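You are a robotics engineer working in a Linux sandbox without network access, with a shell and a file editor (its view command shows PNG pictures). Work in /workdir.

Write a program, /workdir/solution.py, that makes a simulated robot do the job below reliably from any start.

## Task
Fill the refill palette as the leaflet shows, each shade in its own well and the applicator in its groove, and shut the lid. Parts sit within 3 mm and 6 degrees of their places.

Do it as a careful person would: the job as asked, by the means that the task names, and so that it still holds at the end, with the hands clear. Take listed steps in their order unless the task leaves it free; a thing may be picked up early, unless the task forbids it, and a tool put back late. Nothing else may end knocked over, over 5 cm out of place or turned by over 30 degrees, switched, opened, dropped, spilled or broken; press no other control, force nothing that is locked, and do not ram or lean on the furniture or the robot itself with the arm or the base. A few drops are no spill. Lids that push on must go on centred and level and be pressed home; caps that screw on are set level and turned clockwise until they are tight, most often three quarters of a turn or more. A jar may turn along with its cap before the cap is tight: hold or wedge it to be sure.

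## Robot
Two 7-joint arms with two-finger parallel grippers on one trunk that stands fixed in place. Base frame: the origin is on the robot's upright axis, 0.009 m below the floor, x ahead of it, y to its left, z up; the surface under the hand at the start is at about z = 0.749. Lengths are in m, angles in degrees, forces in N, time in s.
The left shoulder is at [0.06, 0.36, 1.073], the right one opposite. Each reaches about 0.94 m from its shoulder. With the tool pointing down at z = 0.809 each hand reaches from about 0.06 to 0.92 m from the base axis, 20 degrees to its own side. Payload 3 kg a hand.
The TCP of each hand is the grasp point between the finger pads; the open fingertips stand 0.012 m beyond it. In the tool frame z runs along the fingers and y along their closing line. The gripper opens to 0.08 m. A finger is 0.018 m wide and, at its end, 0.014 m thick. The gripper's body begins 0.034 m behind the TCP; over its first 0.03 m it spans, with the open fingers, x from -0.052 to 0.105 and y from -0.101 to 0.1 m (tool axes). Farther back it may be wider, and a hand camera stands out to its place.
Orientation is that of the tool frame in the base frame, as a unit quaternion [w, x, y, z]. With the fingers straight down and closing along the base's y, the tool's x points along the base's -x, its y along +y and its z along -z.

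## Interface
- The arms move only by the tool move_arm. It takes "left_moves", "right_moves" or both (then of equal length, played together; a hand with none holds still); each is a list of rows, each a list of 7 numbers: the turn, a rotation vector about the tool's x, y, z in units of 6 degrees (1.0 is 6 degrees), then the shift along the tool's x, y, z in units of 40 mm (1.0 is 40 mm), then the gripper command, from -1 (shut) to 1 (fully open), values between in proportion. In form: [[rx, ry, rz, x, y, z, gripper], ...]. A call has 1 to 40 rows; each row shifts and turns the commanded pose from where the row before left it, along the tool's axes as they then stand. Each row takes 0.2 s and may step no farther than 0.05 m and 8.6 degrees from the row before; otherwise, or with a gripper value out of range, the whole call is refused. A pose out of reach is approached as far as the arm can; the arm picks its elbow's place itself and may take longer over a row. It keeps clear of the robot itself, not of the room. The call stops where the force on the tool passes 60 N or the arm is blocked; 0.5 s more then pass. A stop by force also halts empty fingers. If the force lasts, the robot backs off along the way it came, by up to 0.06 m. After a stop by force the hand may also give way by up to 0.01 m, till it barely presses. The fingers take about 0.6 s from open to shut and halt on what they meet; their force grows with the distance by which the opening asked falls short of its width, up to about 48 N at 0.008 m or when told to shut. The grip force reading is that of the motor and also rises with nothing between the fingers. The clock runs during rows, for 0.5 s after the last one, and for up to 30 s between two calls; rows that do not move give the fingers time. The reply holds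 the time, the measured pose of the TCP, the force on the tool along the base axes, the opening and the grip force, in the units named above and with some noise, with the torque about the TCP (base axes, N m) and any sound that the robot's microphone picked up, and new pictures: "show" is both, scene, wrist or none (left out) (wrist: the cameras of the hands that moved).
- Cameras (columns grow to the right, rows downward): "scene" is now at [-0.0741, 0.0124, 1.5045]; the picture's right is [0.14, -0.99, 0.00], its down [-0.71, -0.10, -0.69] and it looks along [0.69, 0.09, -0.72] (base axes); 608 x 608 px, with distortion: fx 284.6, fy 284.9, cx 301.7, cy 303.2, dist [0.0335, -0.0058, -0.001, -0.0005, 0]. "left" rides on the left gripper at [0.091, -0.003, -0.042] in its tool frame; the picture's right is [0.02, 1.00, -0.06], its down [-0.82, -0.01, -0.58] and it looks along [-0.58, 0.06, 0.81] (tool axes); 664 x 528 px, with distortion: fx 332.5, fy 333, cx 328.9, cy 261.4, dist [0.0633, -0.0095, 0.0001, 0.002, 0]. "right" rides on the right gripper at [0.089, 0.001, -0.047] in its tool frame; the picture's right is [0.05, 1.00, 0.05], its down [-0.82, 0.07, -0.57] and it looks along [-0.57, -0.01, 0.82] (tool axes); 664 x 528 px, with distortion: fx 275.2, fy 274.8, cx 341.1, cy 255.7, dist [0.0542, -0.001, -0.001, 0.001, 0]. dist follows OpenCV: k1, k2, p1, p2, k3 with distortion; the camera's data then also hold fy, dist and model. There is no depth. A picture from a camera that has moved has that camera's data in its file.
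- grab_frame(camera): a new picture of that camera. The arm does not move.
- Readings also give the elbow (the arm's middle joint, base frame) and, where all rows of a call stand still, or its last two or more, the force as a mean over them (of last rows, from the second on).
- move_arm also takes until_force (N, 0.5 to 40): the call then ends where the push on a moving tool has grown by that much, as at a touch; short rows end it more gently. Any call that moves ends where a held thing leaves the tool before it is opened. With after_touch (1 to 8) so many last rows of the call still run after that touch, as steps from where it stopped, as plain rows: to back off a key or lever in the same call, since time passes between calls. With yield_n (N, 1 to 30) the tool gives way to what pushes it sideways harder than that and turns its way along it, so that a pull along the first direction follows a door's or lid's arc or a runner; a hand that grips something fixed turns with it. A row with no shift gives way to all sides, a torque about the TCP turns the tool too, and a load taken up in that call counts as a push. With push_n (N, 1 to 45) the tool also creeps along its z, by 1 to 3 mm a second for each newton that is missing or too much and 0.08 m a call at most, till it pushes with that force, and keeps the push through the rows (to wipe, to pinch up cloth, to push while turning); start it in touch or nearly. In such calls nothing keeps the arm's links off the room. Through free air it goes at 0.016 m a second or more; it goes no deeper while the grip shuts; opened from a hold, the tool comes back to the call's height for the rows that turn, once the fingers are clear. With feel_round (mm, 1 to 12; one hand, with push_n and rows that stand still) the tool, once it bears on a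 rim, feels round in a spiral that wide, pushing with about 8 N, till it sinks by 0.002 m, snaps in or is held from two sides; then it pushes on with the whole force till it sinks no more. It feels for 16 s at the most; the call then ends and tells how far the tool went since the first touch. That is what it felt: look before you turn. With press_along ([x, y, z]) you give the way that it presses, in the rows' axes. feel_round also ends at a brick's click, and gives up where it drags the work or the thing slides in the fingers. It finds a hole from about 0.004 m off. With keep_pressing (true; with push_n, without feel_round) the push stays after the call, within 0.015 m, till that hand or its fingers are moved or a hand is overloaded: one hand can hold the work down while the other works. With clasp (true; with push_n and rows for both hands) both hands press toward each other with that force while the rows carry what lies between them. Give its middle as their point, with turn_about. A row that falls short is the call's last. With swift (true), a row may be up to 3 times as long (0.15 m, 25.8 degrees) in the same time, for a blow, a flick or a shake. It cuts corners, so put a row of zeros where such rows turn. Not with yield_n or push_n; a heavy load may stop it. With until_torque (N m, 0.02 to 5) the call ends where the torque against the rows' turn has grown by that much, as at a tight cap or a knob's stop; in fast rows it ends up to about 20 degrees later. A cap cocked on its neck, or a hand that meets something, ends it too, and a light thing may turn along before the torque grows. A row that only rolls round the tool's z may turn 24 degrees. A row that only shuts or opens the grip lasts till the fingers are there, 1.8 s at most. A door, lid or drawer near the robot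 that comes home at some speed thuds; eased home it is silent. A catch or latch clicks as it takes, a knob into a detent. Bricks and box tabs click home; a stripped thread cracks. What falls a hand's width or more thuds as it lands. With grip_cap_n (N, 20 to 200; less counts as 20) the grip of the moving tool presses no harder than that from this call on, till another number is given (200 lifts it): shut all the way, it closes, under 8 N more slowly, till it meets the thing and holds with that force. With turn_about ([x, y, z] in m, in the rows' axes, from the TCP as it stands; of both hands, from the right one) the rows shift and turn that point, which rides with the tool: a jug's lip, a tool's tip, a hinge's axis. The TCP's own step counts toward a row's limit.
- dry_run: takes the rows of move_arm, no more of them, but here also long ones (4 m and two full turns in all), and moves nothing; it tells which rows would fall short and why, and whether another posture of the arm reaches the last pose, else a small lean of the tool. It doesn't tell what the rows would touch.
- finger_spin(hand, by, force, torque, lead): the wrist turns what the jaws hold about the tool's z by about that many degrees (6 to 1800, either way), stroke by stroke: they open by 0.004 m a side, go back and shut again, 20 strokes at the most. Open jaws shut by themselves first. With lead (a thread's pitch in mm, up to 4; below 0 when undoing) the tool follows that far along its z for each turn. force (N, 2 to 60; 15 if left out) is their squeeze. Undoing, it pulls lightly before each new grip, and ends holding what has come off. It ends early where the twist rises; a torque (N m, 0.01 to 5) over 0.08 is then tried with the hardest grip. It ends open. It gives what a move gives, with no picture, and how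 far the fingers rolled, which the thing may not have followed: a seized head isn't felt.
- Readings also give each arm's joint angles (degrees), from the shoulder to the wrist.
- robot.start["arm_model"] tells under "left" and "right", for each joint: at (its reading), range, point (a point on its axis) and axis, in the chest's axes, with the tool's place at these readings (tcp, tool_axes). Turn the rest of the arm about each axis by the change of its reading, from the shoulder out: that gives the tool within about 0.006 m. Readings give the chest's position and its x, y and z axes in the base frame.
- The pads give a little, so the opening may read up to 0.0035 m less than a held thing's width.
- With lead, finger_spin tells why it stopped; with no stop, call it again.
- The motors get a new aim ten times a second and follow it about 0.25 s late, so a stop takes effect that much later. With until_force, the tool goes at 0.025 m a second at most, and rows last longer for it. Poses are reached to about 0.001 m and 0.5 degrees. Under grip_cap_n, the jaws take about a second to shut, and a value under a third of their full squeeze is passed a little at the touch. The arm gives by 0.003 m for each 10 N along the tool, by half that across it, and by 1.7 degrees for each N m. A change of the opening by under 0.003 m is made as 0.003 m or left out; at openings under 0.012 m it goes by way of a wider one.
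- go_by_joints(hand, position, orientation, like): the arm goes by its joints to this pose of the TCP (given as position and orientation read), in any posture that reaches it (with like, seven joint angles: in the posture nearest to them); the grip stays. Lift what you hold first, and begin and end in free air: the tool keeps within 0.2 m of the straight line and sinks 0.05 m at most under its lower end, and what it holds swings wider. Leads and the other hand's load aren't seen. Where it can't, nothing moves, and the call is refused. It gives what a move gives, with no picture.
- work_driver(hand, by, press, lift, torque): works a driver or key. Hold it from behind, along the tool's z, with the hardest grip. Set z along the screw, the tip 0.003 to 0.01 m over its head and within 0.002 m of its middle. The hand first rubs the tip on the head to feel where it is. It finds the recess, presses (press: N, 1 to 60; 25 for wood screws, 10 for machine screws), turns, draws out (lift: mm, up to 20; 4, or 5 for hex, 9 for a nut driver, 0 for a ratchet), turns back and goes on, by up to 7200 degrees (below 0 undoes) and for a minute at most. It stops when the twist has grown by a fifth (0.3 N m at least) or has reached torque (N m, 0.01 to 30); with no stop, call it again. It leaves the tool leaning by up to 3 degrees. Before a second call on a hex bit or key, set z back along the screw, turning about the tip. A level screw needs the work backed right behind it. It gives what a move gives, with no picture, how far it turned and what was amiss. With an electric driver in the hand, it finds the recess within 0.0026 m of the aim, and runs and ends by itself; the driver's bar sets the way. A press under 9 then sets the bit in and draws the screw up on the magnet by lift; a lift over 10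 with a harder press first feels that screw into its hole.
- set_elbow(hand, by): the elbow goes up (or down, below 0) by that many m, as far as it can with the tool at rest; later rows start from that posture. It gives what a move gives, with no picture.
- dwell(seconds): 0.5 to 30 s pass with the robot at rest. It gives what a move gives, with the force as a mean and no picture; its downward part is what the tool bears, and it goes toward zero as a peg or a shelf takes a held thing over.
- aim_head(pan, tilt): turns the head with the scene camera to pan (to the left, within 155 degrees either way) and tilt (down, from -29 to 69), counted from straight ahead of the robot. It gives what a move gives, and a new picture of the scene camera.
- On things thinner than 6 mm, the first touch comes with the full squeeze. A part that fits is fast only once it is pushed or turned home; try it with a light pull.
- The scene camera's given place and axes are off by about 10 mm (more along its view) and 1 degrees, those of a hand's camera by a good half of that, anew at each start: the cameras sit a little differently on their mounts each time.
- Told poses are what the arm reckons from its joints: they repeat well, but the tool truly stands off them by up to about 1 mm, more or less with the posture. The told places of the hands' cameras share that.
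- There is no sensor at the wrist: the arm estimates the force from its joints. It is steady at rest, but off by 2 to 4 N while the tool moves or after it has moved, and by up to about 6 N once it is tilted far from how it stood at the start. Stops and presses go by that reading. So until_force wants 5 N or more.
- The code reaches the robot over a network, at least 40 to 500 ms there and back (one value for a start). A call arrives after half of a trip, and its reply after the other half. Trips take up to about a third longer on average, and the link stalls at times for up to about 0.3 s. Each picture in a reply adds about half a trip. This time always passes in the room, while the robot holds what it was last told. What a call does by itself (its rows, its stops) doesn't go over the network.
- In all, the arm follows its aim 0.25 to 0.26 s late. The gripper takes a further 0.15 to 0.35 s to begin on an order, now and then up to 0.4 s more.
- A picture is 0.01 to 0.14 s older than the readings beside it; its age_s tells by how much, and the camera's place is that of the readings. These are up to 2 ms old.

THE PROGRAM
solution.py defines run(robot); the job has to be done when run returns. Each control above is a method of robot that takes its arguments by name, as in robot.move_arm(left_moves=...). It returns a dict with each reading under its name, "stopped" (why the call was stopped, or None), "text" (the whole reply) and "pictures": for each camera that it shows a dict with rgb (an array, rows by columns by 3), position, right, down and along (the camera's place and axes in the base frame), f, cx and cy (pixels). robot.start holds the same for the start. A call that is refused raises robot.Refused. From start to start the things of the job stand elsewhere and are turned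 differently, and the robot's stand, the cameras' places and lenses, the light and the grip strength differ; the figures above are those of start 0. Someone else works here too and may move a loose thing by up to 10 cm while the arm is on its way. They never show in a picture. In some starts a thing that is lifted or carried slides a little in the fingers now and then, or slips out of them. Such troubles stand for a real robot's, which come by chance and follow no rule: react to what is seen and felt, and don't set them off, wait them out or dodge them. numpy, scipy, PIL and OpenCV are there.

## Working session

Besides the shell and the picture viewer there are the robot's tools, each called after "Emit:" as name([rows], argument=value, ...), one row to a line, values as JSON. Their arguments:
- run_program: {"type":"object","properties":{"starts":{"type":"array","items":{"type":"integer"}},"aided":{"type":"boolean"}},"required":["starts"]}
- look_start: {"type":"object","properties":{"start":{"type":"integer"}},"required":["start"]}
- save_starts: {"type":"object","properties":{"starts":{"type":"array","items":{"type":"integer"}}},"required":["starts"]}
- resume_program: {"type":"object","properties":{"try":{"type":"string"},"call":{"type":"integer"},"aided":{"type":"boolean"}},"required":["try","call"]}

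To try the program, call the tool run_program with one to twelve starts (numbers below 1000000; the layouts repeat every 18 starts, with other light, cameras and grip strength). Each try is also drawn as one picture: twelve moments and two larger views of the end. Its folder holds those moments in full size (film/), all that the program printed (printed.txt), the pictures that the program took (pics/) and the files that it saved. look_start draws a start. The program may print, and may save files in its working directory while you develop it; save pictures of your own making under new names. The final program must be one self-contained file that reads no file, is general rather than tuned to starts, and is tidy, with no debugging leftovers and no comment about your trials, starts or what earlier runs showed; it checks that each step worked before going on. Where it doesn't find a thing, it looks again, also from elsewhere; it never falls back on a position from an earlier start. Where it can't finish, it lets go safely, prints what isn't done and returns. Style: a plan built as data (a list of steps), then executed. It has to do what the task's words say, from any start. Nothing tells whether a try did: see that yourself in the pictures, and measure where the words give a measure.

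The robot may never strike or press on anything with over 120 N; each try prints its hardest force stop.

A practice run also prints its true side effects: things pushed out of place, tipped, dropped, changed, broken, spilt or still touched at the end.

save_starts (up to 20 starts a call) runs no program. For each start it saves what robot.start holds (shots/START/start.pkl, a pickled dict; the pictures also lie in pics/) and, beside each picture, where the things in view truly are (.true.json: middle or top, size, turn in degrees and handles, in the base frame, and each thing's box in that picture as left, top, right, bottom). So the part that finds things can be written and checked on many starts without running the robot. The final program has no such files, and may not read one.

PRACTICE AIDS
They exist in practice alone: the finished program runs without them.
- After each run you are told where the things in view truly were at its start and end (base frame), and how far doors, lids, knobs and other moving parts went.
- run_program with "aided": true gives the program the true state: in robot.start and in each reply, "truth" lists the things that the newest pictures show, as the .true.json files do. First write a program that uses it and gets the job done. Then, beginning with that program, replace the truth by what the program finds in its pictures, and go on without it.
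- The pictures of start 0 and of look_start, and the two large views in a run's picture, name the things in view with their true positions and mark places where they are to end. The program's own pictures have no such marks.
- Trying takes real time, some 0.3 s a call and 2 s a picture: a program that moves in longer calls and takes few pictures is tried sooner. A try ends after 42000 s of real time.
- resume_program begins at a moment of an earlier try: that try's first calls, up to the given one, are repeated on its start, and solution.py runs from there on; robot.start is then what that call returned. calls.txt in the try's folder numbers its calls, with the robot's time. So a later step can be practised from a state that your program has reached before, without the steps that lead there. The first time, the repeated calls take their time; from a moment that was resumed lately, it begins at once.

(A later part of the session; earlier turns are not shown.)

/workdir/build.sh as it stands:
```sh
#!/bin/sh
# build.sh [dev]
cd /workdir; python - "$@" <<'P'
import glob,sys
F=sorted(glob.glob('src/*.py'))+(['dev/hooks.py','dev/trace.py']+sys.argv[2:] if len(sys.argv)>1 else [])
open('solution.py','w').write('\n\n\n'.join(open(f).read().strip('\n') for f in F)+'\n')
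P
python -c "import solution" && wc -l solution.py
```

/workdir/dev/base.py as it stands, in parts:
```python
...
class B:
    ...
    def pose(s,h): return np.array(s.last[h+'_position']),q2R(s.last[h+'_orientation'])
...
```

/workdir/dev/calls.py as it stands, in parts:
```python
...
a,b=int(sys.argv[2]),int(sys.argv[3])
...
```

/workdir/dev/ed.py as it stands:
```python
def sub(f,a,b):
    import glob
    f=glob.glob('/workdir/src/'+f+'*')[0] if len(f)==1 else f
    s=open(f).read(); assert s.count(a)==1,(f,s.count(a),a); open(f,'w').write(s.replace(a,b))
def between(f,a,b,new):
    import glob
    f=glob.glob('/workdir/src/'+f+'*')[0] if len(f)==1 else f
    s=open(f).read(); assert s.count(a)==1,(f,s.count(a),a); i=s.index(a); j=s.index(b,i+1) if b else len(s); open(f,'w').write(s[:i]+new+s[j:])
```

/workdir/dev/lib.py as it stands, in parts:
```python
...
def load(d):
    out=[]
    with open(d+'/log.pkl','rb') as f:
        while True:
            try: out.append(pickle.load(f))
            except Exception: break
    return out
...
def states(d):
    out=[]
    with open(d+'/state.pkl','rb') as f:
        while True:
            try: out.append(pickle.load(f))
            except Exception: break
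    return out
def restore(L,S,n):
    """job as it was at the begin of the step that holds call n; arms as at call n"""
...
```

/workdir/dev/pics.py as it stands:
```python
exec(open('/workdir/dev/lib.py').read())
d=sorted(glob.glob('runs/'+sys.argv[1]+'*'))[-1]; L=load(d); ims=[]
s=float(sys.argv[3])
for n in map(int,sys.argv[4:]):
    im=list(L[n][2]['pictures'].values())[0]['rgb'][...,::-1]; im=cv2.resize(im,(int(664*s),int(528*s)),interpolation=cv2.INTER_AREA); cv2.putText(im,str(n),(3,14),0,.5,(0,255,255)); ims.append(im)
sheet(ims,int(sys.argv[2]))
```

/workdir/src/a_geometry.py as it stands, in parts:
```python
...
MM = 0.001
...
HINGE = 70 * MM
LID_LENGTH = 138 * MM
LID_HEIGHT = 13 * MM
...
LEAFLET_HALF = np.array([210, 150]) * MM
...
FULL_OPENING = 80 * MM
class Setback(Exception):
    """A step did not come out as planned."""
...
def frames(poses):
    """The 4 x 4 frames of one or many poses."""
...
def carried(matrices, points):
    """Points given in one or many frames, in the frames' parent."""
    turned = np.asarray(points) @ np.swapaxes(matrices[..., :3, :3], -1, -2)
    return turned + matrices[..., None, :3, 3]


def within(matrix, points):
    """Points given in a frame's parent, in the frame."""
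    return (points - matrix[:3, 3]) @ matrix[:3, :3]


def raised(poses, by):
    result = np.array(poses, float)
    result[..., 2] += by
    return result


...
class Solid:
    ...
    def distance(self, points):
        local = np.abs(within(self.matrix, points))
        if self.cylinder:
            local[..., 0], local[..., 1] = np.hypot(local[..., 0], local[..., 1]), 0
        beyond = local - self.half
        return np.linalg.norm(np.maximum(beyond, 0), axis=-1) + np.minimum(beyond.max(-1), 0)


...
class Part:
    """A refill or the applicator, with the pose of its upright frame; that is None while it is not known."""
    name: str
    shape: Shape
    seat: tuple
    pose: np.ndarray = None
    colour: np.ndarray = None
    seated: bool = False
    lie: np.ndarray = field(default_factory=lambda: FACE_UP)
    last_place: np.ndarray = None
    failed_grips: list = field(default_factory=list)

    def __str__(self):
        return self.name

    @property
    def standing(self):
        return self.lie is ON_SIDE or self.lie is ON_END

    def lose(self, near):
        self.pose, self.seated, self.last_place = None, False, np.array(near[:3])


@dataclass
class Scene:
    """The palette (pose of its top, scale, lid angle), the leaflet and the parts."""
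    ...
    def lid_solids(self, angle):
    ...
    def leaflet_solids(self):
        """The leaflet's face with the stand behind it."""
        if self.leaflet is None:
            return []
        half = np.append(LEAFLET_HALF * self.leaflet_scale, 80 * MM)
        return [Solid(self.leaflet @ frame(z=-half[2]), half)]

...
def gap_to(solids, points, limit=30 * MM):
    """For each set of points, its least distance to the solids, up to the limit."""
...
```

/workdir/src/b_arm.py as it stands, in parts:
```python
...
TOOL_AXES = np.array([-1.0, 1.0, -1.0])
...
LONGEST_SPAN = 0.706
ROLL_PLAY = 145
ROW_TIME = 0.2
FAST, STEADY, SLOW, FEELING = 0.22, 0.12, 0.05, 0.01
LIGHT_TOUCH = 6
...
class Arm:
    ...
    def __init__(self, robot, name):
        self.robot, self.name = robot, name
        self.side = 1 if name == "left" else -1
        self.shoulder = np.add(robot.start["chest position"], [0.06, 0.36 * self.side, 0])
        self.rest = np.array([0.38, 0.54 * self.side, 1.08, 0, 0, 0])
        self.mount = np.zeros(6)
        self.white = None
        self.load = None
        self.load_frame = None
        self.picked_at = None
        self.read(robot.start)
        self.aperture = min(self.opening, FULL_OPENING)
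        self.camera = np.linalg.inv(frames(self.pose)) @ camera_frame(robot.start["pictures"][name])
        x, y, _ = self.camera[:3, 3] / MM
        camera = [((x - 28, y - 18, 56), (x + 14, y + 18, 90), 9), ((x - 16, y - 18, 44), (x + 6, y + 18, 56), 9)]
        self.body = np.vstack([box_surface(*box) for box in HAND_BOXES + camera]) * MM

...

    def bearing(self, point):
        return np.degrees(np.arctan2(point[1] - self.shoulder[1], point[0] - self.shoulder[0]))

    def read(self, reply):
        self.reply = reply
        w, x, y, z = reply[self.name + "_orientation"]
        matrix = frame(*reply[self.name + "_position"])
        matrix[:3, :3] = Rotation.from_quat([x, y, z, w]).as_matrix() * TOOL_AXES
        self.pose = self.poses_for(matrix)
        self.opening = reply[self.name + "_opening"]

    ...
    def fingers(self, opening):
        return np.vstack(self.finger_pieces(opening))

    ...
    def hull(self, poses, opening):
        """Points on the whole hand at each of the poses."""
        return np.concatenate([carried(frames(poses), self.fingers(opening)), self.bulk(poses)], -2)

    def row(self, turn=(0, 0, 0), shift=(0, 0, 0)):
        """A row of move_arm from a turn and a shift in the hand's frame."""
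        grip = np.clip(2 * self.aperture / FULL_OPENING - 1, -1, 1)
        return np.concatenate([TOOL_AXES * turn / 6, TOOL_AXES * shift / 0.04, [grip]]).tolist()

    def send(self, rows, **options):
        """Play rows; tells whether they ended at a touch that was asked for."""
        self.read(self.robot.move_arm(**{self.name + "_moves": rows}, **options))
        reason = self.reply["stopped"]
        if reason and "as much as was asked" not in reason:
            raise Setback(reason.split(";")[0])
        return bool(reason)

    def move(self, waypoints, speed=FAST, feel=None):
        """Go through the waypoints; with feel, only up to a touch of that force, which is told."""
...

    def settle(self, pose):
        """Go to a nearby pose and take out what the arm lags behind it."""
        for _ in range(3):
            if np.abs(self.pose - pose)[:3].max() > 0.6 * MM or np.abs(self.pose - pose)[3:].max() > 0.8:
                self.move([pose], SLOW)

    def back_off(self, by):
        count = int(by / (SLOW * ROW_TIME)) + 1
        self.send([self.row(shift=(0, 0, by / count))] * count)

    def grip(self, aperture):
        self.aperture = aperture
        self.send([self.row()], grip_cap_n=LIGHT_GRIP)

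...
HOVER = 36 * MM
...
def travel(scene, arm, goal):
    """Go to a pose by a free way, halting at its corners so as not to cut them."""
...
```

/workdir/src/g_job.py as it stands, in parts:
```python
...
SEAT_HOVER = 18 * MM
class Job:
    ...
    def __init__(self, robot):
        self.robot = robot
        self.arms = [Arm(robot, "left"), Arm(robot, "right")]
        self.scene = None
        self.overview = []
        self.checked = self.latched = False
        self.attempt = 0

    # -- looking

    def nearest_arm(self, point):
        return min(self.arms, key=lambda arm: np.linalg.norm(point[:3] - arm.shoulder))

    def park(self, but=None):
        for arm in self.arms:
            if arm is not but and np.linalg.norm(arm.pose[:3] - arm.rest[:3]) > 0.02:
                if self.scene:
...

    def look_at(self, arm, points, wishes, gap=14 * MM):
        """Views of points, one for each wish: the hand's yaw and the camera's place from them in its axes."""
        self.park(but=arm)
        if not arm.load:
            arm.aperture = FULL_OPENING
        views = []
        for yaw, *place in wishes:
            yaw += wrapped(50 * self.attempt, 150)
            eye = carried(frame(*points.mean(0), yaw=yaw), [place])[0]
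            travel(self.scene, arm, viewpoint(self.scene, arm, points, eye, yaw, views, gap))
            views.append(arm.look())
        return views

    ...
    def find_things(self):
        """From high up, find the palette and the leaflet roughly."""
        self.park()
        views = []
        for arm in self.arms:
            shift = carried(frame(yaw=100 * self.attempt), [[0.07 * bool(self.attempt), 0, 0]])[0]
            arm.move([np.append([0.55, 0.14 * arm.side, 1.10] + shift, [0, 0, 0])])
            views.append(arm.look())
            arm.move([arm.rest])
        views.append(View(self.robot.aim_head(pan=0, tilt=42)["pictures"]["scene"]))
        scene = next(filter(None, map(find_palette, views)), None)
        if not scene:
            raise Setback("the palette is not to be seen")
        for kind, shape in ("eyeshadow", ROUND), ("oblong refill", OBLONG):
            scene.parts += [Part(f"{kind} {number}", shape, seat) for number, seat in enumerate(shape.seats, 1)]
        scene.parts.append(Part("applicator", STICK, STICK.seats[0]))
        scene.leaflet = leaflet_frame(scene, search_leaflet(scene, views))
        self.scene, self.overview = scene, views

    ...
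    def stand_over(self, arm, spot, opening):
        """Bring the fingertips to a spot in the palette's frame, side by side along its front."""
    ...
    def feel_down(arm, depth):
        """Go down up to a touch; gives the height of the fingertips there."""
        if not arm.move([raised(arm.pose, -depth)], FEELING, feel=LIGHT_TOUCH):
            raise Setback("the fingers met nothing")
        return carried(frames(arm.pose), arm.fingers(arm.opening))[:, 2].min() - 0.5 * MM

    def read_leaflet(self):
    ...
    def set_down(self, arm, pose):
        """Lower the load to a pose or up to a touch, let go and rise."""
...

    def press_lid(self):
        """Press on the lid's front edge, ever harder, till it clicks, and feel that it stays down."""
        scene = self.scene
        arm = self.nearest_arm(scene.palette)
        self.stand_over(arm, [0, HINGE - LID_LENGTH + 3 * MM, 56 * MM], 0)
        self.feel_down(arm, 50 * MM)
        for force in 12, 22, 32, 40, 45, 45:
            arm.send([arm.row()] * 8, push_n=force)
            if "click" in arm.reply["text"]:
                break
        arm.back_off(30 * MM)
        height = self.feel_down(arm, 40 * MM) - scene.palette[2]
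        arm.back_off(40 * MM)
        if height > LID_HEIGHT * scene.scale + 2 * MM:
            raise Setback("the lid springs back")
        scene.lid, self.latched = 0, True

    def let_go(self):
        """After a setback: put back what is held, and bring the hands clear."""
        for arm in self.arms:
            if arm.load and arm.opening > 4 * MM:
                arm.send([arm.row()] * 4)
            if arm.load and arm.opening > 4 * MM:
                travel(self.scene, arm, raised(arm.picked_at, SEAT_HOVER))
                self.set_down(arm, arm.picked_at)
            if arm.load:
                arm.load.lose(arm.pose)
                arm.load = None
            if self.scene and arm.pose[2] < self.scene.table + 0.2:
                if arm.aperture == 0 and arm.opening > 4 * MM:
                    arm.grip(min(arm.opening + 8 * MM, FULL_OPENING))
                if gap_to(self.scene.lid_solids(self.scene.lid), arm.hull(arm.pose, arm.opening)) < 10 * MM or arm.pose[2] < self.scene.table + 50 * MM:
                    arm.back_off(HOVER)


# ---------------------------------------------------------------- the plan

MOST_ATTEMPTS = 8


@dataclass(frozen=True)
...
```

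```bash
cd /workdir && cat dev/calls.py | head -20; python dev/calls.py 021_start28 453 477 | cut -c1-170; python dev/calls.py 021_start30 588 598 | cut -c1-170;  python dev/calls.py 021_start34 357 373 j | cut -c1-210
```

```text
exec(open('/workdir/dev/lib.py').read())
d=sorted(glob.glob('runs/'+sys.argv[1]+'*'))[-1]; L=load(d); A={n:Arm(Fake(L[0][2]),n) for n in('left','right')}
a,b=int(sys.argv[2]),int(sys.argv[3])
for n,(name,k,r,tag) in enumerate(L):
    if 'left_position' in r:
        for x in A.values(): x.read(r)
    if a<=n<=b:
        h='left' if 'left_moves' in k or k.get('camera')=='left' or k.get('hand')=='left' else 'right'
        if name=='grab_frame': print(n,'look',k['camera']); continue
        o={q:v for q,v in k.items() if not q.endswith('moves')}
        near=sorted([x for x in r.get('truth',[]) if 'refill'==x['name'][-6:] or x['name']=='applicator'],key=lambda x:np.linalg.norm(x['centre']-A[h].pose[:3]))[:1]
        print(n,h[0],len(k.get(h+'_moves',[])),*o.values(),np.array2string(A[h].pose*[1e3,1e3,1e3,1,1,1],precision=1),'op%.1f'%(A[h].opening*1e3),'F',np.round(r[h+'_contact_force']).astype(int),(r['stopped'] or '')[:40],*[(np.round(np.array(x['centre'])*1e3).astype(int).tolist(),x['tilt']) for x in near], np.round(r[h+'_joint angles']).astype(int) if len(sys.argv)>4 else '')
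453 look right
454 r 4 [587.8 -54.7 826.1  -0.3  -0.1  20.1] op62.2 F [ 0 -2  0]  ([605, -38, 760], 0) 
455 r 1 20 [587.8 -54.6 826.   -0.3  -0.1  20.1] op47.3 F [ 0 -3  0]  ([605, -38, 760], 0) 
456 r 26 6 [587.8 -53.9 791.2  -0.2  -0.2  20.1] op0.0 F [-1 -4 -1] stopped in row 21 (right hand): the forc ([605, -38, 760], 0) 
457 r 8 12 [589.  -53.8 790.1  -0.2  -0.4  20.1] op0.0 F [-2 -4 12]  ([606, -38, 760], 0) 
458 r 8 22 [589.3 -53.6 789.3  -0.   -0.5  20.1] op0.0 F [-5 -5 22]  ([607, -38, 760], 0) 
459 r 8 32 [590.5 -53.2 788.7  -0.   -0.6  20.1] op0.0 F [-7 -4 32]  ([608, -37, 760], 0) 
460 r 8 40 [592.1 -54.3 785.2  -0.   -0.6  20. ] op0.0 F [-1 -3  3] stopped in row 4 (right hand): the force ([608, -37, 760], 0) 
461 r 4 [590.1 -53.2 820.    0.1  -0.6  20.1] op0.0 F [-1 -2 -1]  ([608, -37, 760], 0) 
462 r 5 [635.8 -59.6 908.9  -0.2   0.   54.3] op79.6 F [-2 -2 -1]  ([654, -42, 760], 0) 
463 look right
464 r 7 [618.2 -39.7 908.    0.1  -0.1  -0.9] op79.6 F [-1 -2  0]  ([608, -37, 760], 0) 
465 look right
466 r 4 [590.  -54.4 824.9  -0.    0.2  20. ] op58.6 F [-2 -2  1]  ([608, -37, 760], 0) 
467 r 1 20 [589.7 -54.6 825.6  -0.    0.1  20. ] op43.5 F [-2 -1  1]  ([608, -37, 760], 0) 
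468 r 26 6 [589.7 -53.9 785.2  -0.    0.2  20.1] op0.0 F [-2 -2 -1] stopped in row 24 (right hand): the forc ([609, -37, 760], 0) 
469 r 8 12 [591.4 -53.7 784.8   0.2  -0.2  20. ] op0.0 F [ 0 -1 10]  ([610, -36, 760], 0) 
470 r 8 22 [591.4 -53.7 784.7   0.2  -0.2  20. ] op0.0 F [-4 -4 22]  ([610, -36, 760], 0) 
471 r 8 32 [593.  -52.8 784.8   0.3  -0.4  20. ] op0.0 F [-5 -3 31]  ([612, -35, 760], 0) 
472 r 8 40 [593.  -52.8 784.8   0.3  -0.6  20. ] op0.0 F [-8 -6 41]  ([612, -35, 760], 0) 
473 r 8 45 [593.5 -52.5 784.8   0.4  -0.7  20.1] op0.0 F [-8 -7 46]  ([612, -35, 760], 0) 
474 r 8 45 [593.5 -52.4 784.7   0.4  -0.7  20. ] op0.0 F [-8 -7 45]  ([612, -35, 760], 0) 
475 r 3 [589.3 -54.7 792.7  -0.3  -0.1  20. ] op0.0 F [-2 -2 -2]  ([608, -37, 760], 0) 
476 r 21 6 [590.4 -54.5 785.1  -0.3  -0.2  20.1] op0.0 F [-2 -2 -1] stopped in row 7 (right hand): the force ([609, -37, 760], 0) 
477 r 4 [590.  -54.7 825.2  -0.3  -0.1  20. ] op0.0 F [-2 -4 -2]  ([609, -37, 760], 0) 
588 r 26 6 [582.2 -35.1 769.6   0.3   0.3   0.3] op0.0 F [ 0 -1  1] stopped in row 25 (right hand): the forc ([606, -26, 745], 0) 
589 r 8 12 [583.4 -34.5 769.1   0.5  -0.1   0.3] op0.0 F [ 0  0 13]  ([608, -25, 745], 0) 
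590 r 8 22 [584.9 -33.5 769.2   0.6  -0.2   0.3] op0.0 F [-2 -1 23]  ([609, -24, 745], 0) 
591 r 8 32 [586.  -32.7 769.    0.6  -0.5   0.3] op0.0 F [-4 -3 32]  ([610, -24, 745], 0) 
592 r 8 40 [586.4 -32.5 768.9   0.7  -0.6   0.3] op0.0 F [-6 -3 40]  ([611, -23, 745], 0) 
593 r 8 45 [586.9 -32.2 769.    0.7  -0.7   0.3] op0.0 F [-6 -4 44]  ([611, -23, 745], 0) 
594 r 8 45 [587.4 -31.9 769.    0.7  -0.7   0.3] op0.0 F [-6 -4 44]  ([612, -23, 745], 0) 
595 r 3 [582.1 -36.  775.2   0.5   0.1   0.3] op0.0 F [ 0  0 -1]  ([605, -27, 745], 0) 
596 r 21 6 [582.3 -35.4 769.5   0.5   0.1   0.3] op0.0 F [1 0 1] stopped in row 6 (right hand): the force ([605, -27, 745], 0) 
597 r 4 [582.4 -35.7 808.9   0.5   0.1   0.3] op0.0 F [0 0 0]  ([605, -27, 745], 0) 
598 r 26 [ 382.4 -540.  1083.7   -0.2    0.2    0.1] op0.0 F [0 0 1]  ([648, -120, 744], 0) 
357 r 1 20 [765.8 -56.  830.    0.2   0.1 160.2] op38.0 F [0 2 0]  ([839, -15, 752], 0) [   7   61   26   63  -26   61 -126]
358 r 17 [835.2 -14.  799.6   6.  -22.2  47.3] op38.0 F [-1  3 -2]  ([839, -15, 752], 0) [ 22  70   3  55 -11  33 -16]
359 look right
360 r 10 6 [836.2 -13.4 767.9   6.6 -22.3  47.9] op38.0 F [0 2 0] stopped in row 10 (right hand): the forc ([840, -14, 752], 0) [ 22  75   4  50 -11  32 -17]
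361 r 4 [821.4 -17.7 800.9   6.5 -22.3  47.9] op38.0 F [ 0  2 -2]  ([839, -15, 752], 0) [ 22  65   3  63 -12  29 -16]
362 r 7 [759.4 -10.2 950.    6.7 -13.1   3.7] op79.8 F [-1  2  0]  ([839, -15, 752], 0) [27 42 -1 79  1 44 22]
363 look right
364 r 11 [760.  -25.2 928.5   0.   -0.4  74.3] op79.8 F [0 2 1]  ([839, -15, 752], 0) [ 19  52  11  60 -10  68 -45]
365 look right
366 r 15 [ 380.8 -539.6 1081.     0.     0.2   -0. ] op79.8 F [-1  1 -1]  ([675, -403, 752], 0) [-16 -33 -12 149  -7  64 -23]
367 l 31 [828.   18.6 833.4 -15.  -26.   40.3] op80.0 F [-3 -1  0]  ([839, -15, 752], 0) [ 164  -99  -92   65 -108   56   93]
368 look left
369 l 6 [824.9  83.4 851.   -6.  -13.6   9.5] op80.0 F [ 0 -2 -3]  ([839, -15, 752], 0) [ 163  -87 -100   62  -88   68   55]
370 look left
371 l 6 [815.4  62.  850.6  -6.2 -13.7  10.1] op80.0 F [ 0 -2 -1]  ([839, -15, 752], 0) [164 -94 -91  63 -98  73  58]
372 l 17 [815.2  61.8 849.1  -6.3 -13.8   5.9] op80.0 F [-1 -2  0]  ([839, -15, 752], 0) [164 -94 -92  63 -98  73  53]
373 l 14 [808.7  53.9 845.7  -6.2 -13.9  -4.9] op80.0 F [ 2 -3 -1]  ([839, -15, 752], 0) [ 164  -97  -88   64 -103   75   44]
```

```bash
cd /workdir && cat > dev/x1.py <<'EOF'
exec(open('/workdir/dev/lib.py').read())
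for d in sorted(glob.glob('runs/02[01]*')):
    L=load(d); o=[]
    for h in 'left','right':
        J=np.array([r[h+'_joint angles'] for _,_,r,_ in L if h+'_position' in r]); o.append(np.abs(J[:,[0,2,4]]).max(0).round())
    print(d[5:],*o)
    if '34' in d:
        last=None; k=0
        for n,(_,kk,r,t) in enumerate(L):
            if 'left_moves' in kk:
                J=np.array(r['left_joint angles'])
                if last is None or abs(J[2]-last[2])>22: print('   ',n,t,len(kk['left_moves']),np.round(r['left_position'],2),J.round(),np.round(r['left_elbow'],2)); last=J
        print([(j['range']) for j in L[0][2]['arm_model']['left']['joints']] if 'joints' in L[0][2]['arm_model']['left'] else L[0][2]['arm_model']['left'].keys())
    del L
EOF
python dev/x1.py; python dev/pics.py 021_start34 2 0.8 359 363
```

```text
020_start21 [68. 50. 34.] [ 58.  45. 109.]
020_start29 [157. 123.  68.] [ 51.  58. 112.]
020_start30 [40. 36. 31.] [52. 48. 50.]
020_start31 [43. 30. 47.] [147. 129.  50.]
020_start32 [55. 30. 75.] [146. 142.  98.]
020_start35 [101.  72.  46.] [63. 47. 57.]
021_start26 [56. 49. 37.] [141. 140.  71.]
021_start28 [69. 36. 81.] [147. 144.  54.]
021_start30 [45. 36. 31.] [ 52.  56. 122.]
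021_start31 [95. 76. 58.] [59. 60. 46.]
021_start33 [42. 39. 75.] [120. 143.  57.]
021_start34 [164. 101. 109.] [44. 40. 36.]
    1 find things 14 [0.38 0.54 1.08] [  3. -37. -29. 148. -19.  67. -13.] [-0.07  0.41  1.37]
    3 find things 10 [0.55 0.14 1.1 ] [ 25.  -3.  -1. 118.  -0.  66.  24.] [0.12 0.33 1.39]
    5 find things 10 [0.38 0.54 1.08] [  4. -38. -30. 149. -20.  66. -12.] [-0.08  0.41  1.36]
    10 calibrate hand left 18 [ 0.57 -0.19  0.96] [45. 44.  3. 70. -2. 67.  2.] [0.25 0.16 1.25]
    18 calibrate hand left 17 [ 0.61 -0.22  0.91] [  28.   54.   28.   71.  -30.   47. -116.] [0.31 0.19 1.2 ]
    20 calibrate hand left 22 [ 0.59 -0.2   0.81] [46. 60.  2. 63. -2. 56. 27.] [0.28 0.13 1.16]
    26 calibrate hand right 35 [0.38 0.54 1.08] [  3. -38. -29. 148. -19.  67. -13.] [-0.08  0.41  1.37]
    46 find parts 12 [0.55 0.07 0.97] [ 37.  10.  -6. 120.   2.  50. -22.] [0.18 0.28 1.37]
    54 find parts 15 [0.38 0.54 1.08] [ 10. -40. -35. 148. -23.  68. -10.] [-0.08  0.43  1.36]
    94 seat eyeshadow 8 14 [0.74 0.04 0.82] [ 25.  55.   1.  71.  -1.  54. -94.] [0.34 0.23 1.19]
    120 seat eyeshadow 5 37 [0.38 0.54 1.08] [ 18. -44. -41. 147. -29.  72.  -4.] [-0.09  0.47  1.34]
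    325 seat oblong refill 1 4 [0.73 0.04 0.83] [  39.   55.  -19.   73.   18.   55. -113.] [0.31 0.19 1.19]
    349 seat oblong refill 2 34 [0.38 0.54 1.08] [ 35. -58. -53. 146. -43.  81.   8.] [-0.1   0.55  1.28]
    367 seat oblong refill 2 31 [0.83 0.02 0.83] [ 164.  -99.  -92.   65. -108.   56.   93.] [0.38 0.37 1.02]
    386 park 29 [0.38 0.54 1.08] [ 54. -84. -57. 143. -59. 104.  23.] [-0.06  0.65  1.15]
dict_keys(['at', 'range', 'point', 'axis', 'slides', 'tcp', 'tool_axes'])
```

View /workdir/dev/a.png

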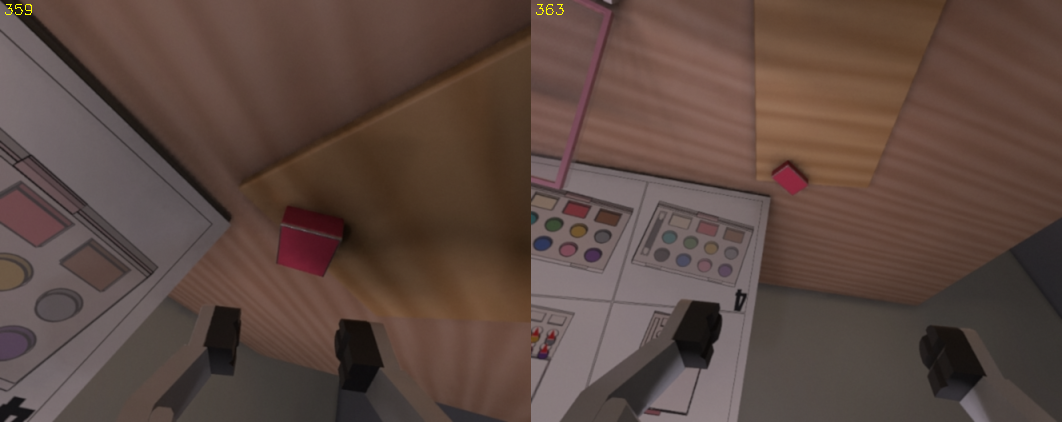

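```bash
cd /workdir && cat > dev/x1.py <<'EOF'
exec(open('/workdir/dev/lib.py').read())
np.set_printoptions(linewidth=200,suppress=True)
for d in sorted(glob.glob('runs/02[01]*')):
    L=load(d)
    for h in 'left','right':
        M=[(n,t,np.round(r[h+'_position'],2),np.round(r[h+'_joint angles']).astype(int)[:4]) for n,(_,k,r,t) in enumerate(L) if h+'_moves' in k]
        i=[i for i,m in enumerate(M) if abs(m[3][0])>90 and abs(M[i-1][3][0])<=90]
        for i in i[:2]: print(d[10:],h,M[i][0],M[i][1],*M[i-1][2:],'->',*M[i][2:])
    if '34' in d:
        S=states(d); job=restore(L,S,360); sc=job.scene; a=job.arms[1]; H=a.hull(a.pose,a.opening)
        print('gap leaflet',gap_to(sc.leaflet_solids(),H),'lid',gap_to(sc.lid_solids(sc.lid),H),L[0][2]['arm_model']['left']['range'],L[360][2]['right_ft_torque'],L[360][2]['stopped'])
        dd=sc.leaflet_solids()[0].distance(H); print(within(frames(a.pose),H[dd.argmin()]),within(sc.leaflet,H[dd.argmin()]),LEAFLET_HALF*sc.leaflet_scale)
    del L
EOF
python dev/x1.py;  awk '($1=="!"?$2:$1)>=345 && ($1=="!"?$2:$1)<=361' runs/021_start34/trace.txt | cut -c1-130
```

```text
tart29 left 462 swing lid 10 [0.38 0.54 1.08] [ 36 -59 -53 145] -> [0.54 0.06 0.88] [ 157  -47 -120  107]
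tart31 right 294 park [0.66 0.08 0.82] [ 6 65 46 72] -> [ 0.38 -0.54  1.08] [-147   56  129  146]
tart32 right 96 seat eyeshadow 5 [ 0.38 -0.54  1.08] [-56 -37  24 149] -> [0.54 0.12 0.81] [-102  -53  140   93]
tart32 right 162 seat eyeshadow 8 [ 0.38 -0.54  1.08] [-65 -39  32 148] -> [0.63 0.06 0.81] [-110  -59  136   85]
tart35 left 461 swing lid 10 [0.76 0.11 0.9 ] [20 49 -1 69] -> [0.62 0.09 0.87] [ 94  63 -68 134]
tart26 right 358 seat oblong refill 3 [ 0.38 -0.54  1.08] [-75 -43  40 147] -> [ 0.74 -0.19  0.82] [-126  -61  128   87]
tart26 right 429 swing lid 10 [ 0.46 -0.01  0.85] [-54 -65 111 139] -> [ 0.64 -0.07  0.91] [-124  -40  140   93]
tart28 right 96 seat eyeshadow 2 [ 0.38 -0.54  1.08] [-57 -36  25 148] -> [0.55 0.17 0.82] [-102  -59  139   81]
tart28 right 184 seat eyeshadow 6 [ 0.38 -0.54  1.08] [-67 -39  33 148] -> [ 0.62 -0.22  0.81] [-122  -40  136  118]
tart31 left 461 swing lid 10 [0.67 0.02 0.88] [ 88  70 -73 110] -> [0.64 0.02 0.9 ] [ 95  67 -76 117]
tart33 right 449 swing lid 10 [0.45 0.16 0.84] [-56 -75 115 115] -> [0.61 0.14 0.89] [-119  -59  143   60]
tart34 left 367 seat oblong refill 2 [0.38 0.54 1.08] [ 35 -58 -52 146] -> [0.83 0.02 0.83] [164 -99 -92  65]
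gap leaflet 0.012846349387886091 lid 0.03 [[-164.0, 164.0], [-99.0, 99.0], [-164.0, 164.0], [6.0, 174.0], [-164.0, 164.0], [-33.0, 179.0], [-209.0, 119.0]] [0.05, 0.0, -0.22] stopped in row 10 (right hand): the force on the tool changed by as much as was asked; the commanded pose now lies on the row's line, as far along as the tool got
[ 0.023 -0.104  0.033] [-0.1787 -0.0593  0.0128] [0.2101 0.1501]
  348 track True 0.91 [-1.8 -0.  -0.8 -0. ]
  348 inseat True 1.00 [ 0.4  0.3  0.1 -2.4  0.5  0.1] true [ 1.5 -1.1  0.8  0.  -0. ]
  348 STEP seat oblong refill 2 cpu 110
  356 measure [838.9 -13.   12.1   0.    0.   45.4] 0.87 up 0.73 [-0.1  2.  -0.3  0.4  0. ]
  359 shift oblong refill 2 0.52 1.00 0.37
! 360 touch seat oblong refill 2 [0.8 0.6 5.3]
! 360 FAILED seat oblong refill 2
  360 STEP let go cpu 112
  361 STEP find parts cpu 112
```

```bash
cd /workdir && cat > dev/e1.py <<'EOF'
exec(open('/workdir/dev/ed.py').read())
sub('b','''        self.mount = np.zeros(6)
''','''        self.ready = np.array([0.64, 0.26 * self.side, 1.05, 0, 0, 0])
        self.mount = np.zeros(6)
''')
sub('b','ROLL_PLAY = 145\n','ROLL_PLAY = 145\nELBOW_UP = [0, 0, 0, 120, 0, 60, 0]\n')
sub('b','''    def bearing(self, point):''','''    @property
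    def parked(self):
        return np.linalg.norm(self.pose[:3] - self.rest[:3]) < 0.02

    @property
    def twisted(self):
        """Whether the upper arm has turned far from where the elbow points up."""
        return abs(self.reply[self.name + "_joint angles"][2]) > 50

    def bearing(self, point):''')
sub('b','''    def settle(self, pose):''','''    def move_by_joints(self, pose):
        """Go to a pose high over the table, and arrive with the elbow up."""
        x, y, z, w = Rotation.from_matrix(frames(pose)[:3, :3] * TOOL_AXES).as_quat().tolist()
        try:
            self.read(self.robot.go_by_joints(hand=self.name, position=pose[:3].tolist(), orientation=[w, x, y, z],
                                              like=ELBOW_UP))
        except self.robot.Refused:
            self.move([pose])

    def settle(self, pose):''')
between('g','    # -- looking','    def look_at(self','''    # -- the arms take turns

    def nearest_arm(self, point):
        return min(self.arms, key=lambda arm: np.linalg.norm(point[:3] - arm.shoulder))

    def withdraw(self, arm):
        if self.scene:
            travel(self.scene, arm, arm.ready)
        else:
            arm.move([raised(arm.pose, max(arm.ready[2] - arm.pose[2], 0)), arm.ready])

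    def park(self, but=None):
        for arm in self.arms:
            if arm is not but and not arm.parked:
                self.withdraw(arm)
                arm.move_by_joints(arm.rest)

    def work_with(self, arm):
        """Park the other arm, and bring this one out with its elbow up."""
        self.park(but=arm)
        if arm.parked:
            arm.move_by_joints(arm.ready)
        elif arm.twisted and not arm.load:
            self.withdraw(arm)
            arm.move_by_joints(arm.ready)

    # -- looking

''')
s=open('src/g_job.py').read()
i=s.index('    # -- looking')
s=s[:i]+s[i:].replace('self.park(but=arm)','self.work_with(arm)')
open('src/g_job.py','w').write(s)
sub('g','''        self.park()
        views = []
        for arm in self.arms:
''','''        views = []
        for arm in self.arms:
            self.work_with(arm)
''')
sub('g','''            arm.move([arm.rest])
        views.append(View''','''        self.park()
        views.append(View''')
between('g','    def press_lid(','    def let_go(','''    def press_lid(self):
        """Press on the lid's front edge, ever harder, till it snaps down, and feel that it stays there."""
        scene = self.scene
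        arm = self.nearest_arm(scene.palette)
        shut = scene.palette[2] + LID_HEIGHT * scene.scale + 2 * MM
        self.stand_over(arm, [0, HINGE - LID_LENGTH + 3 * MM, 56 * MM], 0)
        self.feel_down(arm, 50 * MM)
        for force in 12, 20, 28, 34, 40, 45, 45:
            arm.send([arm.row()] * 8, push_n=force)
            if "click" in arm.reply["text"] or (arm.tip_height < shut and force > 10 * self.attempt):
                break
        arm.back_off(30 * MM)
        height = self.feel_down(arm, 40 * MM)
        arm.back_off(40 * MM)
        if height > shut:
            raise Setback("the lid springs back")
        scene.lid, self.latched = 0, True

''')
sub('g','''        return carried(frames(arm.pose), arm.fingers(arm.opening))[:, 2].min() - 0.5 * MM
''','''        return arm.tip_height
''')
sub('b','''    def bearing(self, point):''','''    @property
    def tip_height(self):
        return carried(frames(self.pose), self.fingers(self.opening))[:, 2].min() - 0.5 * MM

    def bearing(self, point):''')
between('g','    def let_go(','# ---------------------------------------------------------------- the plan','''    def let_go(self):
        """After a setback: put back what is held, open the fingers and draw them back."""
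        scene = self.scene
        for arm in self.arms:
            if arm.parked or not scene:
                continue
            arm.send([arm.row()] * 4)
            gripping = arm.aperture == 0 and arm.opening > 4 * MM
            if arm.load and gripping:
                travel(scene, arm, raised(arm.picked_at, SEAT_HOVER))
                self.set_down(arm, arm.picked_at)
                continue
            if arm.load:
                arm.load.lose(arm.pose)
                arm.load = None
            if gripping:
                arm.grip(min(arm.opening + 8 * MM, FULL_OPENING))
            at_lid = gap_to(scene.lid_solids(scene.lid), arm.hull(arm.pose, arm.opening)) < 10 * MM
            if at_lid or arm.pose[2] < scene.table + 50 * MM:
                arm.back_off(HOVER)


''')
EOF
python dev/e1.py; grep -n "work_with\|self.park" src/g_job.py; python dev/calls.py 021_start34 162 168 | cut -c1-190; cat > dev/x1.py <<'EOF'
exec(open('/workdir/dev/lib.py').read())
for d in sorted(glob.glob('runs/02[01]*')):
    L=load(d); S=states(d); N=[n for n,x in enumerate(L) if x[3]=='press lid' and ('push_n' in x[1] or 'until_force' in x[1])]
    o=[]
    for n in N:
        job=restore(L,S,n); sc=job.scene; a=job.arms['right_moves' in L[n][1]]
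        o.append('%s:%.1f%s'%(L[n][1].get('push_n','f'),(a.tip_height-sc.palette[2]-LID_HEIGHT*sc.scale)*1e3,'*'*('click' in L[n][2]['text'])))
    print(d[5:],*o); del L
EOF
python dev/x1.py
```

```text
36:    def work_with(self, arm):
38:        self.park(but=arm)
49:        self.work_with(arm)
99:            self.work_with(arm)
103:        self.park()
152:        self.work_with(arm)
223:        self.work_with(arm)
317:            self.work_with(arm)
162 r 1 20 [674.1 -48.2 761.9   0.   -0.1  14.9] op24.2 F [-1  1  1]  ([674, -49, 752], 0) 
163 r 2 [674.  -48.9 776.1  -0.    0.3  15.1] op24.2 F [0 2 0]  ([674, -50, 767], 0) 
164 r 5 [ 669.9 -127.5  779.9    0.2    0.     0.9] op12.2 F [-1  1  0] stopped in row 4 (right hand): the held  ([630, -153, 752], 0) 
165 r 4 [ 669.8 -127.5  780.     0.3   -0.1    1. ] op0.7 F [-1  1  0]  ([630, -153, 752], 0) 
166 r 4 [ 669.7 -128.4  815.9    0.2    0.     1. ] op0.7 F [0 2 0]  ([630, -153, 752], 0) 
167 r 6 [603.3 -82.3 928.2   0.1   0.   30.9] op79.4 F [0 1 2]  ([630, -153, 752], 0) 
168 look right
020_start21 f:5.3 12:-0.2* f:-0.3
020_start29 f:5.2 12:4.3 22:-1.2* f:-1.0
020_start30
020_start31
020_start32 f:3.6 12:-0.1 22:-2.3* f:-1.8
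020_start35 f:6.0 12:5.1 22:4.4 32:3.5 40:-0.5* f:-0.4
021_start26 f:3.1 12:-2.6* f:-2.4
021_start28 f:6.1 12:4.9 22:4.1 32:3.5 40:0.0* f:0.1 12:-0.3 22:-0.4 32:-0.4 40:-0.4 45:-0.4 45:-0.5 f:-0.0
021_start30 f:-0.5* 12:-1.0 22:-1.0 32:-1.2 40:-1.3 45:-1.3 45:-1.3 f:-0.6
021_start31 f:5.7 12:4.9 22:3.9 32:3.1 40:-1.0* f:-0.3
021_start33 f:-0.5* 12:-0.7 22:-0.6 32:-0.7 40:-0.6 45:-0.6 45:-0.8 f:-0.4
021_start34
```

```bash
cd /workdir && cat > dev/e1.py <<'EOF'
exec(open('/workdir/dev/ed.py').read())
between('g','    def press_lid(','    def let_go(','''    def press_lid(self):
        """Press on the lid's front edge, ever harder, till it has clicked, and feel that it stays down."""
        scene = self.scene
        arm = self.nearest_arm(scene.palette)
        self.stand_over(arm, [0, HINGE - LID_LENGTH + 3 * MM, 56 * MM], 0)
        arm.heard_click = False
        self.feel_down(arm, 50 * MM)
        for force in 12, 20, 28, 34, 40, 45, 45:
            arm.send([arm.row()] * 8, push_n=force)
            if arm.heard_click:
                break
        arm.back_off(30 * MM)
        height = self.feel_down(arm, 40 * MM) - scene.palette[2]
        arm.back_off(40 * MM)
        if height > LID_HEIGHT * scene.scale + (3 if arm.heard_click else 2) * MM:
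            raise Setback("the lid springs back")
        scene.lid, self.latched = 0, True

''')
sub('g','''        return arm.tip_height
''','''        return carried(frames(arm.pose), arm.fingers(arm.opening))[:, 2].min() - 0.5 * MM
''')
between('b','''    @property
    def tip_height(self):''','    def bearing(','')
sub('b','''        self.picked_at = None
''','''        self.picked_at = None
        self.heard_click = False
''')
sub('b','''        self.reply = reply
''','''        self.reply = reply
        self.heard_click |= "click" in reply.get("text", "")
''')
EOF
python dev/e1.py; ./build.sh dev; grep -n "def \|class " dev/hooks.py | head -20
```

```text
1927 solution.py
4:class Rec:
6:    def __init__(s,robot):
9:    def _note(s,name,k,r):
18:    def __getattr__(s,name):
20:        def g(**k):
23:def thing(T,n): return [x for x in T if x['name']==n]
24:def true_scene(T):
```

Emit:
run_program(starts=[34,19,25,27], aided=true)

```text
start 34: the program ran to its end; ended at 781 s after 434 calls; force stops 0; side effects: none; picture: runs/022_start34/film.png
truly, at the start (base frame, m): refill palette middle [0.605, -0.218, 0.746], turned -111.0 degrees; eyeshadow refill middle [0.674, -0.051, 0.752], turned -109.0 degrees; eyeshadow refill middle [0.71, -0.425, 0.752], turned -36.0 degrees; eyeshadow refill middle [0.575, -0.451, 0.752], turned 140.0 degrees; eyeshadow refill middle [0.498, -0.439, 0.752], turned 26.0 degrees; eyeshadow refill middle [0.73, -0.034, 0.752], turned -162.0 degrees; eyeshadow refill middle [0.637, 0.065, 0.752], turned -148.0 degrees; eyeshadow refill middle [0.611, -0.381, 0.752], turned 57.0 degrees; eyeshadow refill middle [0.792, 0.043, 0.752], turned 160.0 degrees; bronzer refill middle [0.732, 0.081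, 0.752], turned 173.0 degrees; blush refill middle [0.839, -0.016, 0.752], turned 45.0 degrees; highlighter refill middle [0.676, -0.403, 0.752], turned 68.0 degrees; applicator middle [0.754, -0.475, 0.749], turned -118.0 degrees; shade board middle [0.617, -0.418, 0.743], turned -94.0 degrees; refill palette lid middle [0.724, -0.264, 0.789], turned to 140.0 degrees (shut 0.0, open 140.0); shade board middle [0.73, 0.014, 0.743], turned -91.0 degrees
truly, at the end (base frame, m): refill palette middle [0.607, -0.217, 0.746], turned -110.0 degrees; eyeshadow refill middle [0.669, -0.166, 0.752], turned -145.0 degrees; eyeshadow refill middle [0.655, -0.204, 0.752], turned -133.0 degrees; eyeshadow refill middle [0.64, -0.242, 0.752], turned 153.0 degrees; eyeshadow refill middle [0.626, -0.281, 0.752], turned 20.0 degrees; eyeshadow refill middle [0.631, -0.152, 0.752], turned -168.0 degrees; eyeshadow refill middle [0.617, -0.19, 0.752], turned -164.0 degrees; eyeshadow refill middle [0.602, -0.228, 0.752], turned 75.0 degrees; eyeshadow refill middle [0.589, -0.266, 0.752], turned 140.0 degrees; bronzer refill middle [0.591, -0.144, 0.752], turned -110.0 degrees; blush refill middle [0.839, -0.016, 0.752], turned 45.0 degrees; highlighter refill middle [0.552, -0.246, 0.752], turned 69.0 degrees; applicator middle [0.754, -0.475, 0.749], turned -118.0 degrees; shade board middle [0.617, -0.418, 0.743], turned -94.0 degrees
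truly, parts that move: refill palette lid turns from 0 (shut) to 140 (open) degrees: 140 at the start, 140 to 140 on the way, 140 at the end
seat eyeshadow 6: stopped in row 11 (right hand): the held thing left the tool
seat oblong refill 2: the fingers met something on their way down
seat oblong refill 2: there is no room to take it
seat oblong refill 2: there is no room to take it
seat oblong refill 2: there is no room to take it
seat oblong refill 2: there is no room to take it
seat oblong refill 2: there is no room to take it
seat oblong refill 2: there is no room to take it
seat oblong refill 2: there is no room to take it
Not done: the lid is not shut; not seated: oblong refill 2, applicator.

start 19: the program ran to its end; ended at 1057 s after 519 calls; force stops 0; side effects: none; picture: runs/022_start19/film.png
truly, at the start (base frame, m): refill palette middle [0.629, 0.086, 0.747], turned -86.0 degrees; eyeshadow refill middle [0.711, 0.332, 0.754], turned -42.0 degrees; eyeshadow refill middle [0.656, -0.144, 0.754], turned 77.0 degrees; eyeshadow refill middle [0.726, -0.14, 0.754], turned 114.0 degrees; eyeshadow refill middle [0.587, 0.296, 0.754], turned -21.0 degrees; eyeshadow refill middle [0.641, 0.356, 0.754], turned -77.0 degrees; eyeshadow refill middle [0.541, -0.161, 0.754], turned -180.0 degrees; eyeshadow refill middle [0.6, 0.386, 0.754], turned 163.0 degrees; eyeshadow refill middle [0.585, -0.199, 0.747], turned 137.0 degrees; bronzer refill middle [0.789, 0.26, 0.754], turned -71.0 degrees; blush refill middle [0.623, 0.271, 0.754], turned -98.0 degrees; highlighter refill middle [0.671, -0.054, 0.754], turned 1.0 degrees; applicator middle [0.708, -0.193, 0.753], turned 26.0 degrees; shade board middle [0.684, 0.308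, 0.744], turned -111.0 degrees; shade board middle [0.626, -0.117, 0.744], turned -96.0 degrees; refill palette lid middle [0.762, 0.094, 0.792], turned to 140.0 degrees (shut 0.0, open 140.0)
truly, at the end (base frame, m): refill palette middle [0.628, 0.083, 0.747], turned -86.0 degrees; eyeshadow refill middle [0.666, 0.159, 0.753], turned -41.0 degrees; eyeshadow refill middle [0.668, 0.117, 0.753], turned 65.0 degrees; eyeshadow refill middle [0.671, 0.074, 0.753], turned 118.0 degrees; eyeshadow refill middle [0.674, 0.031, 0.753], turned -19.0 degrees; eyeshadow refill middle [0.624, 0.157, 0.753], turned -74.0 degrees; eyeshadow refill middle [0.627, 0.114, 0.753], turned -176.0 degrees; eyeshadow refill middle [0.629, 0.072, 0.753], turned 152.0 degrees; eyeshadow refill middle [0.632, 0.029, 0.753], turned 141.0 degrees; bronzer refill middle [0.581, 0.147, 0.753], turned -86.0 degrees; blush refill middle [0.584, 0.09, 0.753], turned -86.0 degrees; highlighter refill middle [0.588, 0.033, 0.753], turned -86.0 degrees; applicator middle [0.633, -0.002, 0.752], turned -86.0 degrees
truly, parts that move: refill palette lid turns from 0 (shut) to 140 (open) degrees: 140 at the start, -0 to 140 on the way, -0 at the end
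seat oblong refill 1: stopped in row 7 (left hand): the held thing left the tool
The palette is filled and its lid is shut.

start 25: the program ran to its end; ended at 984 s after 488 calls; force stops 0; side effects: none; picture: runs/022_start25/film.png
truly, at the start (base frame, m): refill palette middle [0.621, 0.039, 0.745], turned -75.0 degrees; eyeshadow refill middle [0.777, -0.244, 0.745], turned 166.0 degrees; eyeshadow refill middle [0.637, 0.205, 0.751], turned 27.0 degrees; eyeshadow refill middle [0.592, -0.159, 0.751], turned -52.0 degrees; eyeshadow refill middle [0.532, -0.178, 0.745], turned 74.0 degrees; eyeshadow refill middle [0.519, 0.213, 0.751], turned -92.0 degrees; eyeshadow refill middle [0.782, 0.294, 0.745], turned 92.0 degrees; eyeshadow refill middle [0.655, -0.09, 0.751], turned 139.0 degrees; eyeshadow refill middle [0.519, 0.273, 0.751], turned -104.0 degrees; highlighter refill middle [0.727, -0.132, 0.751], turned -163.0 degrees; blush refill middle [0.547, 0.197, 0.751], turned 166.0 degrees; bronzer refill middle [0.685, 0.3, 0.751], turned 89.0 degrees; applicator middle [0.758, -0.162, 0.75], turned -30.0 degrees; shade board middle [0.621, 0.236, 0.742], turned -91.0 degrees; shade board middle [0.694, -0.142, 0.742], turned -77.0 degrees; refill palette lid middle [0.744, 0.071, 0.788], turned to 140.0 degrees (shut 0.0, open 140.0)
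truly, at the end (base frame, m): refill palette middle [0.616, 0.038, 0.745], turned -75.0 degrees; eyeshadow refill middle [0.637, 0.116, 0.751], turned 164.0 degrees; eyeshadow refill middle [0.648, 0.077, 0.751], turned 43.0 degrees; eyeshadow refill middle [0.658, 0.037, 0.751], turned -53.0 degrees; eyeshadow refill middle [0.669, -0.002, 0.751], turned 72.0 degrees; eyeshadow refill middle [0.599, 0.106, 0.751], turned -93.0 degrees; eyeshadow refill middle [0.609, 0.066, 0.751], turned 92.0 degrees; eyeshadow refill middle [0.62, 0.027, 0.751], turned 138.0 degrees; eyeshadow refill middle [0.63, -0.012, 0.751], turned -105.0 degrees; highlighter refill middle [0.56, 0.089, 0.751], turned 105.0 degrees; blush refill middle [0.574, 0.037, 0.751], turned 105.0 degrees; bronzer refill middle [0.588, -0.016, 0.751], turned 105.0 degrees; applicator middle [0.636, -0.04, 0.75], turned -6.0 degrees
truly, parts that move: refill palette lid turns from 0 (shut) to 140 (open) degrees: 140 at the start, -0 to 140 on the way, -0 at the end
seat applicator: stopped in row 6 (right hand): the held thing left the tool
The palette is filled and its lid is shut.

start 27: the program ran to its end; ended at 769 s after 490 calls; force stops 0; side effects: none; picture: runs/022_start27/film.png
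truly, at the start (base frame, m): refill palette middle [0.585, 0.049, 0.751], turned -72.0 degrees; eyeshadow refill middle [0.634, -0.123, 0.757], turned -168.0 degrees; eyeshadow refill middle [0.722, -0.128, 0.757], turned 44.0 degrees; eyeshadow refill middle [0.785, -0.194, 0.757], turned 154.0 degrees; eyeshadow refill middle [0.566, -0.164, 0.757], turned -66.0 degrees; eyeshadow refill middle [0.619, 0.207, 0.757], turned 117.0 degrees; eyeshadow refill middle [0.507, 0.284, 0.757], turned 100.0 degrees; eyeshadow refill middle [0.515, 0.203, 0.757], turned -66.0 degrees; eyeshadow refill middle [0.726, 0.262, 0.757], turned 79.0 degrees; bronzer refill middle [0.575, 0.276, 0.757], turned -97.0 degrees; blush refill middle [0.726, 0.296, 0.757], turned -161.0 degrees; highlighter refill middle [0.767, -0.05, 0.751], turned 74.0 degrees; applicator middle [0.749, -0.182, 0.756], turned -154.0 degrees; shade board middle [0.686, -0.154, 0.748], turned -84.0 degrees; shade board middle [0.614, 0.251, 0.748], turned -97.0 degrees; refill palette lid middle [0.703, 0.087, 0.793], turned to 140.0 degrees (shut 0.0, open 140.0)
truly, at the end (base frame, m): refill palette middle [0.58, 0.042, 0.751], turned -73.0 degrees; eyeshadow refill middle [0.597, 0.118, 0.756], turned -165.0 degrees; eyeshadow refill middle [0.609, 0.08, 0.756], turned -11.0 degrees; eyeshadow refill middle [0.621, 0.042, 0.756], turned 171.0 degrees; eyeshadow refill middle [0.633, 0.004, 0.756], turned -74.0 degrees; eyeshadow refill middle [0.56, 0.107, 0.756], turned 119.0 degrees; eyeshadow refill middle [0.571, 0.069, 0.756], turned 100.0 degrees; eyeshadow refill middle [0.584, 0.031, 0.756], turned -69.0 degrees; eyeshadow refill middle [0.595, -0.007, 0.756], turned 79.0 degrees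; bronzer refill middle [0.523, 0.088, 0.756], turned -73.0 degrees; blush refill middle [0.539, 0.037, 0.756], turned 107.0 degrees; highlighter refill middle [0.555, -0.013, 0.756], turned 107.0 degrees; applicator middle [0.604, -0.034, 0.756], turned 108.0 degrees
truly, parts that move: refill palette lid turns from 0 (shut) to 140 (open) degrees: 140 at the start, -0 to 140 on the way, -0 at the end
The palette is filled and its lid is shut.
```

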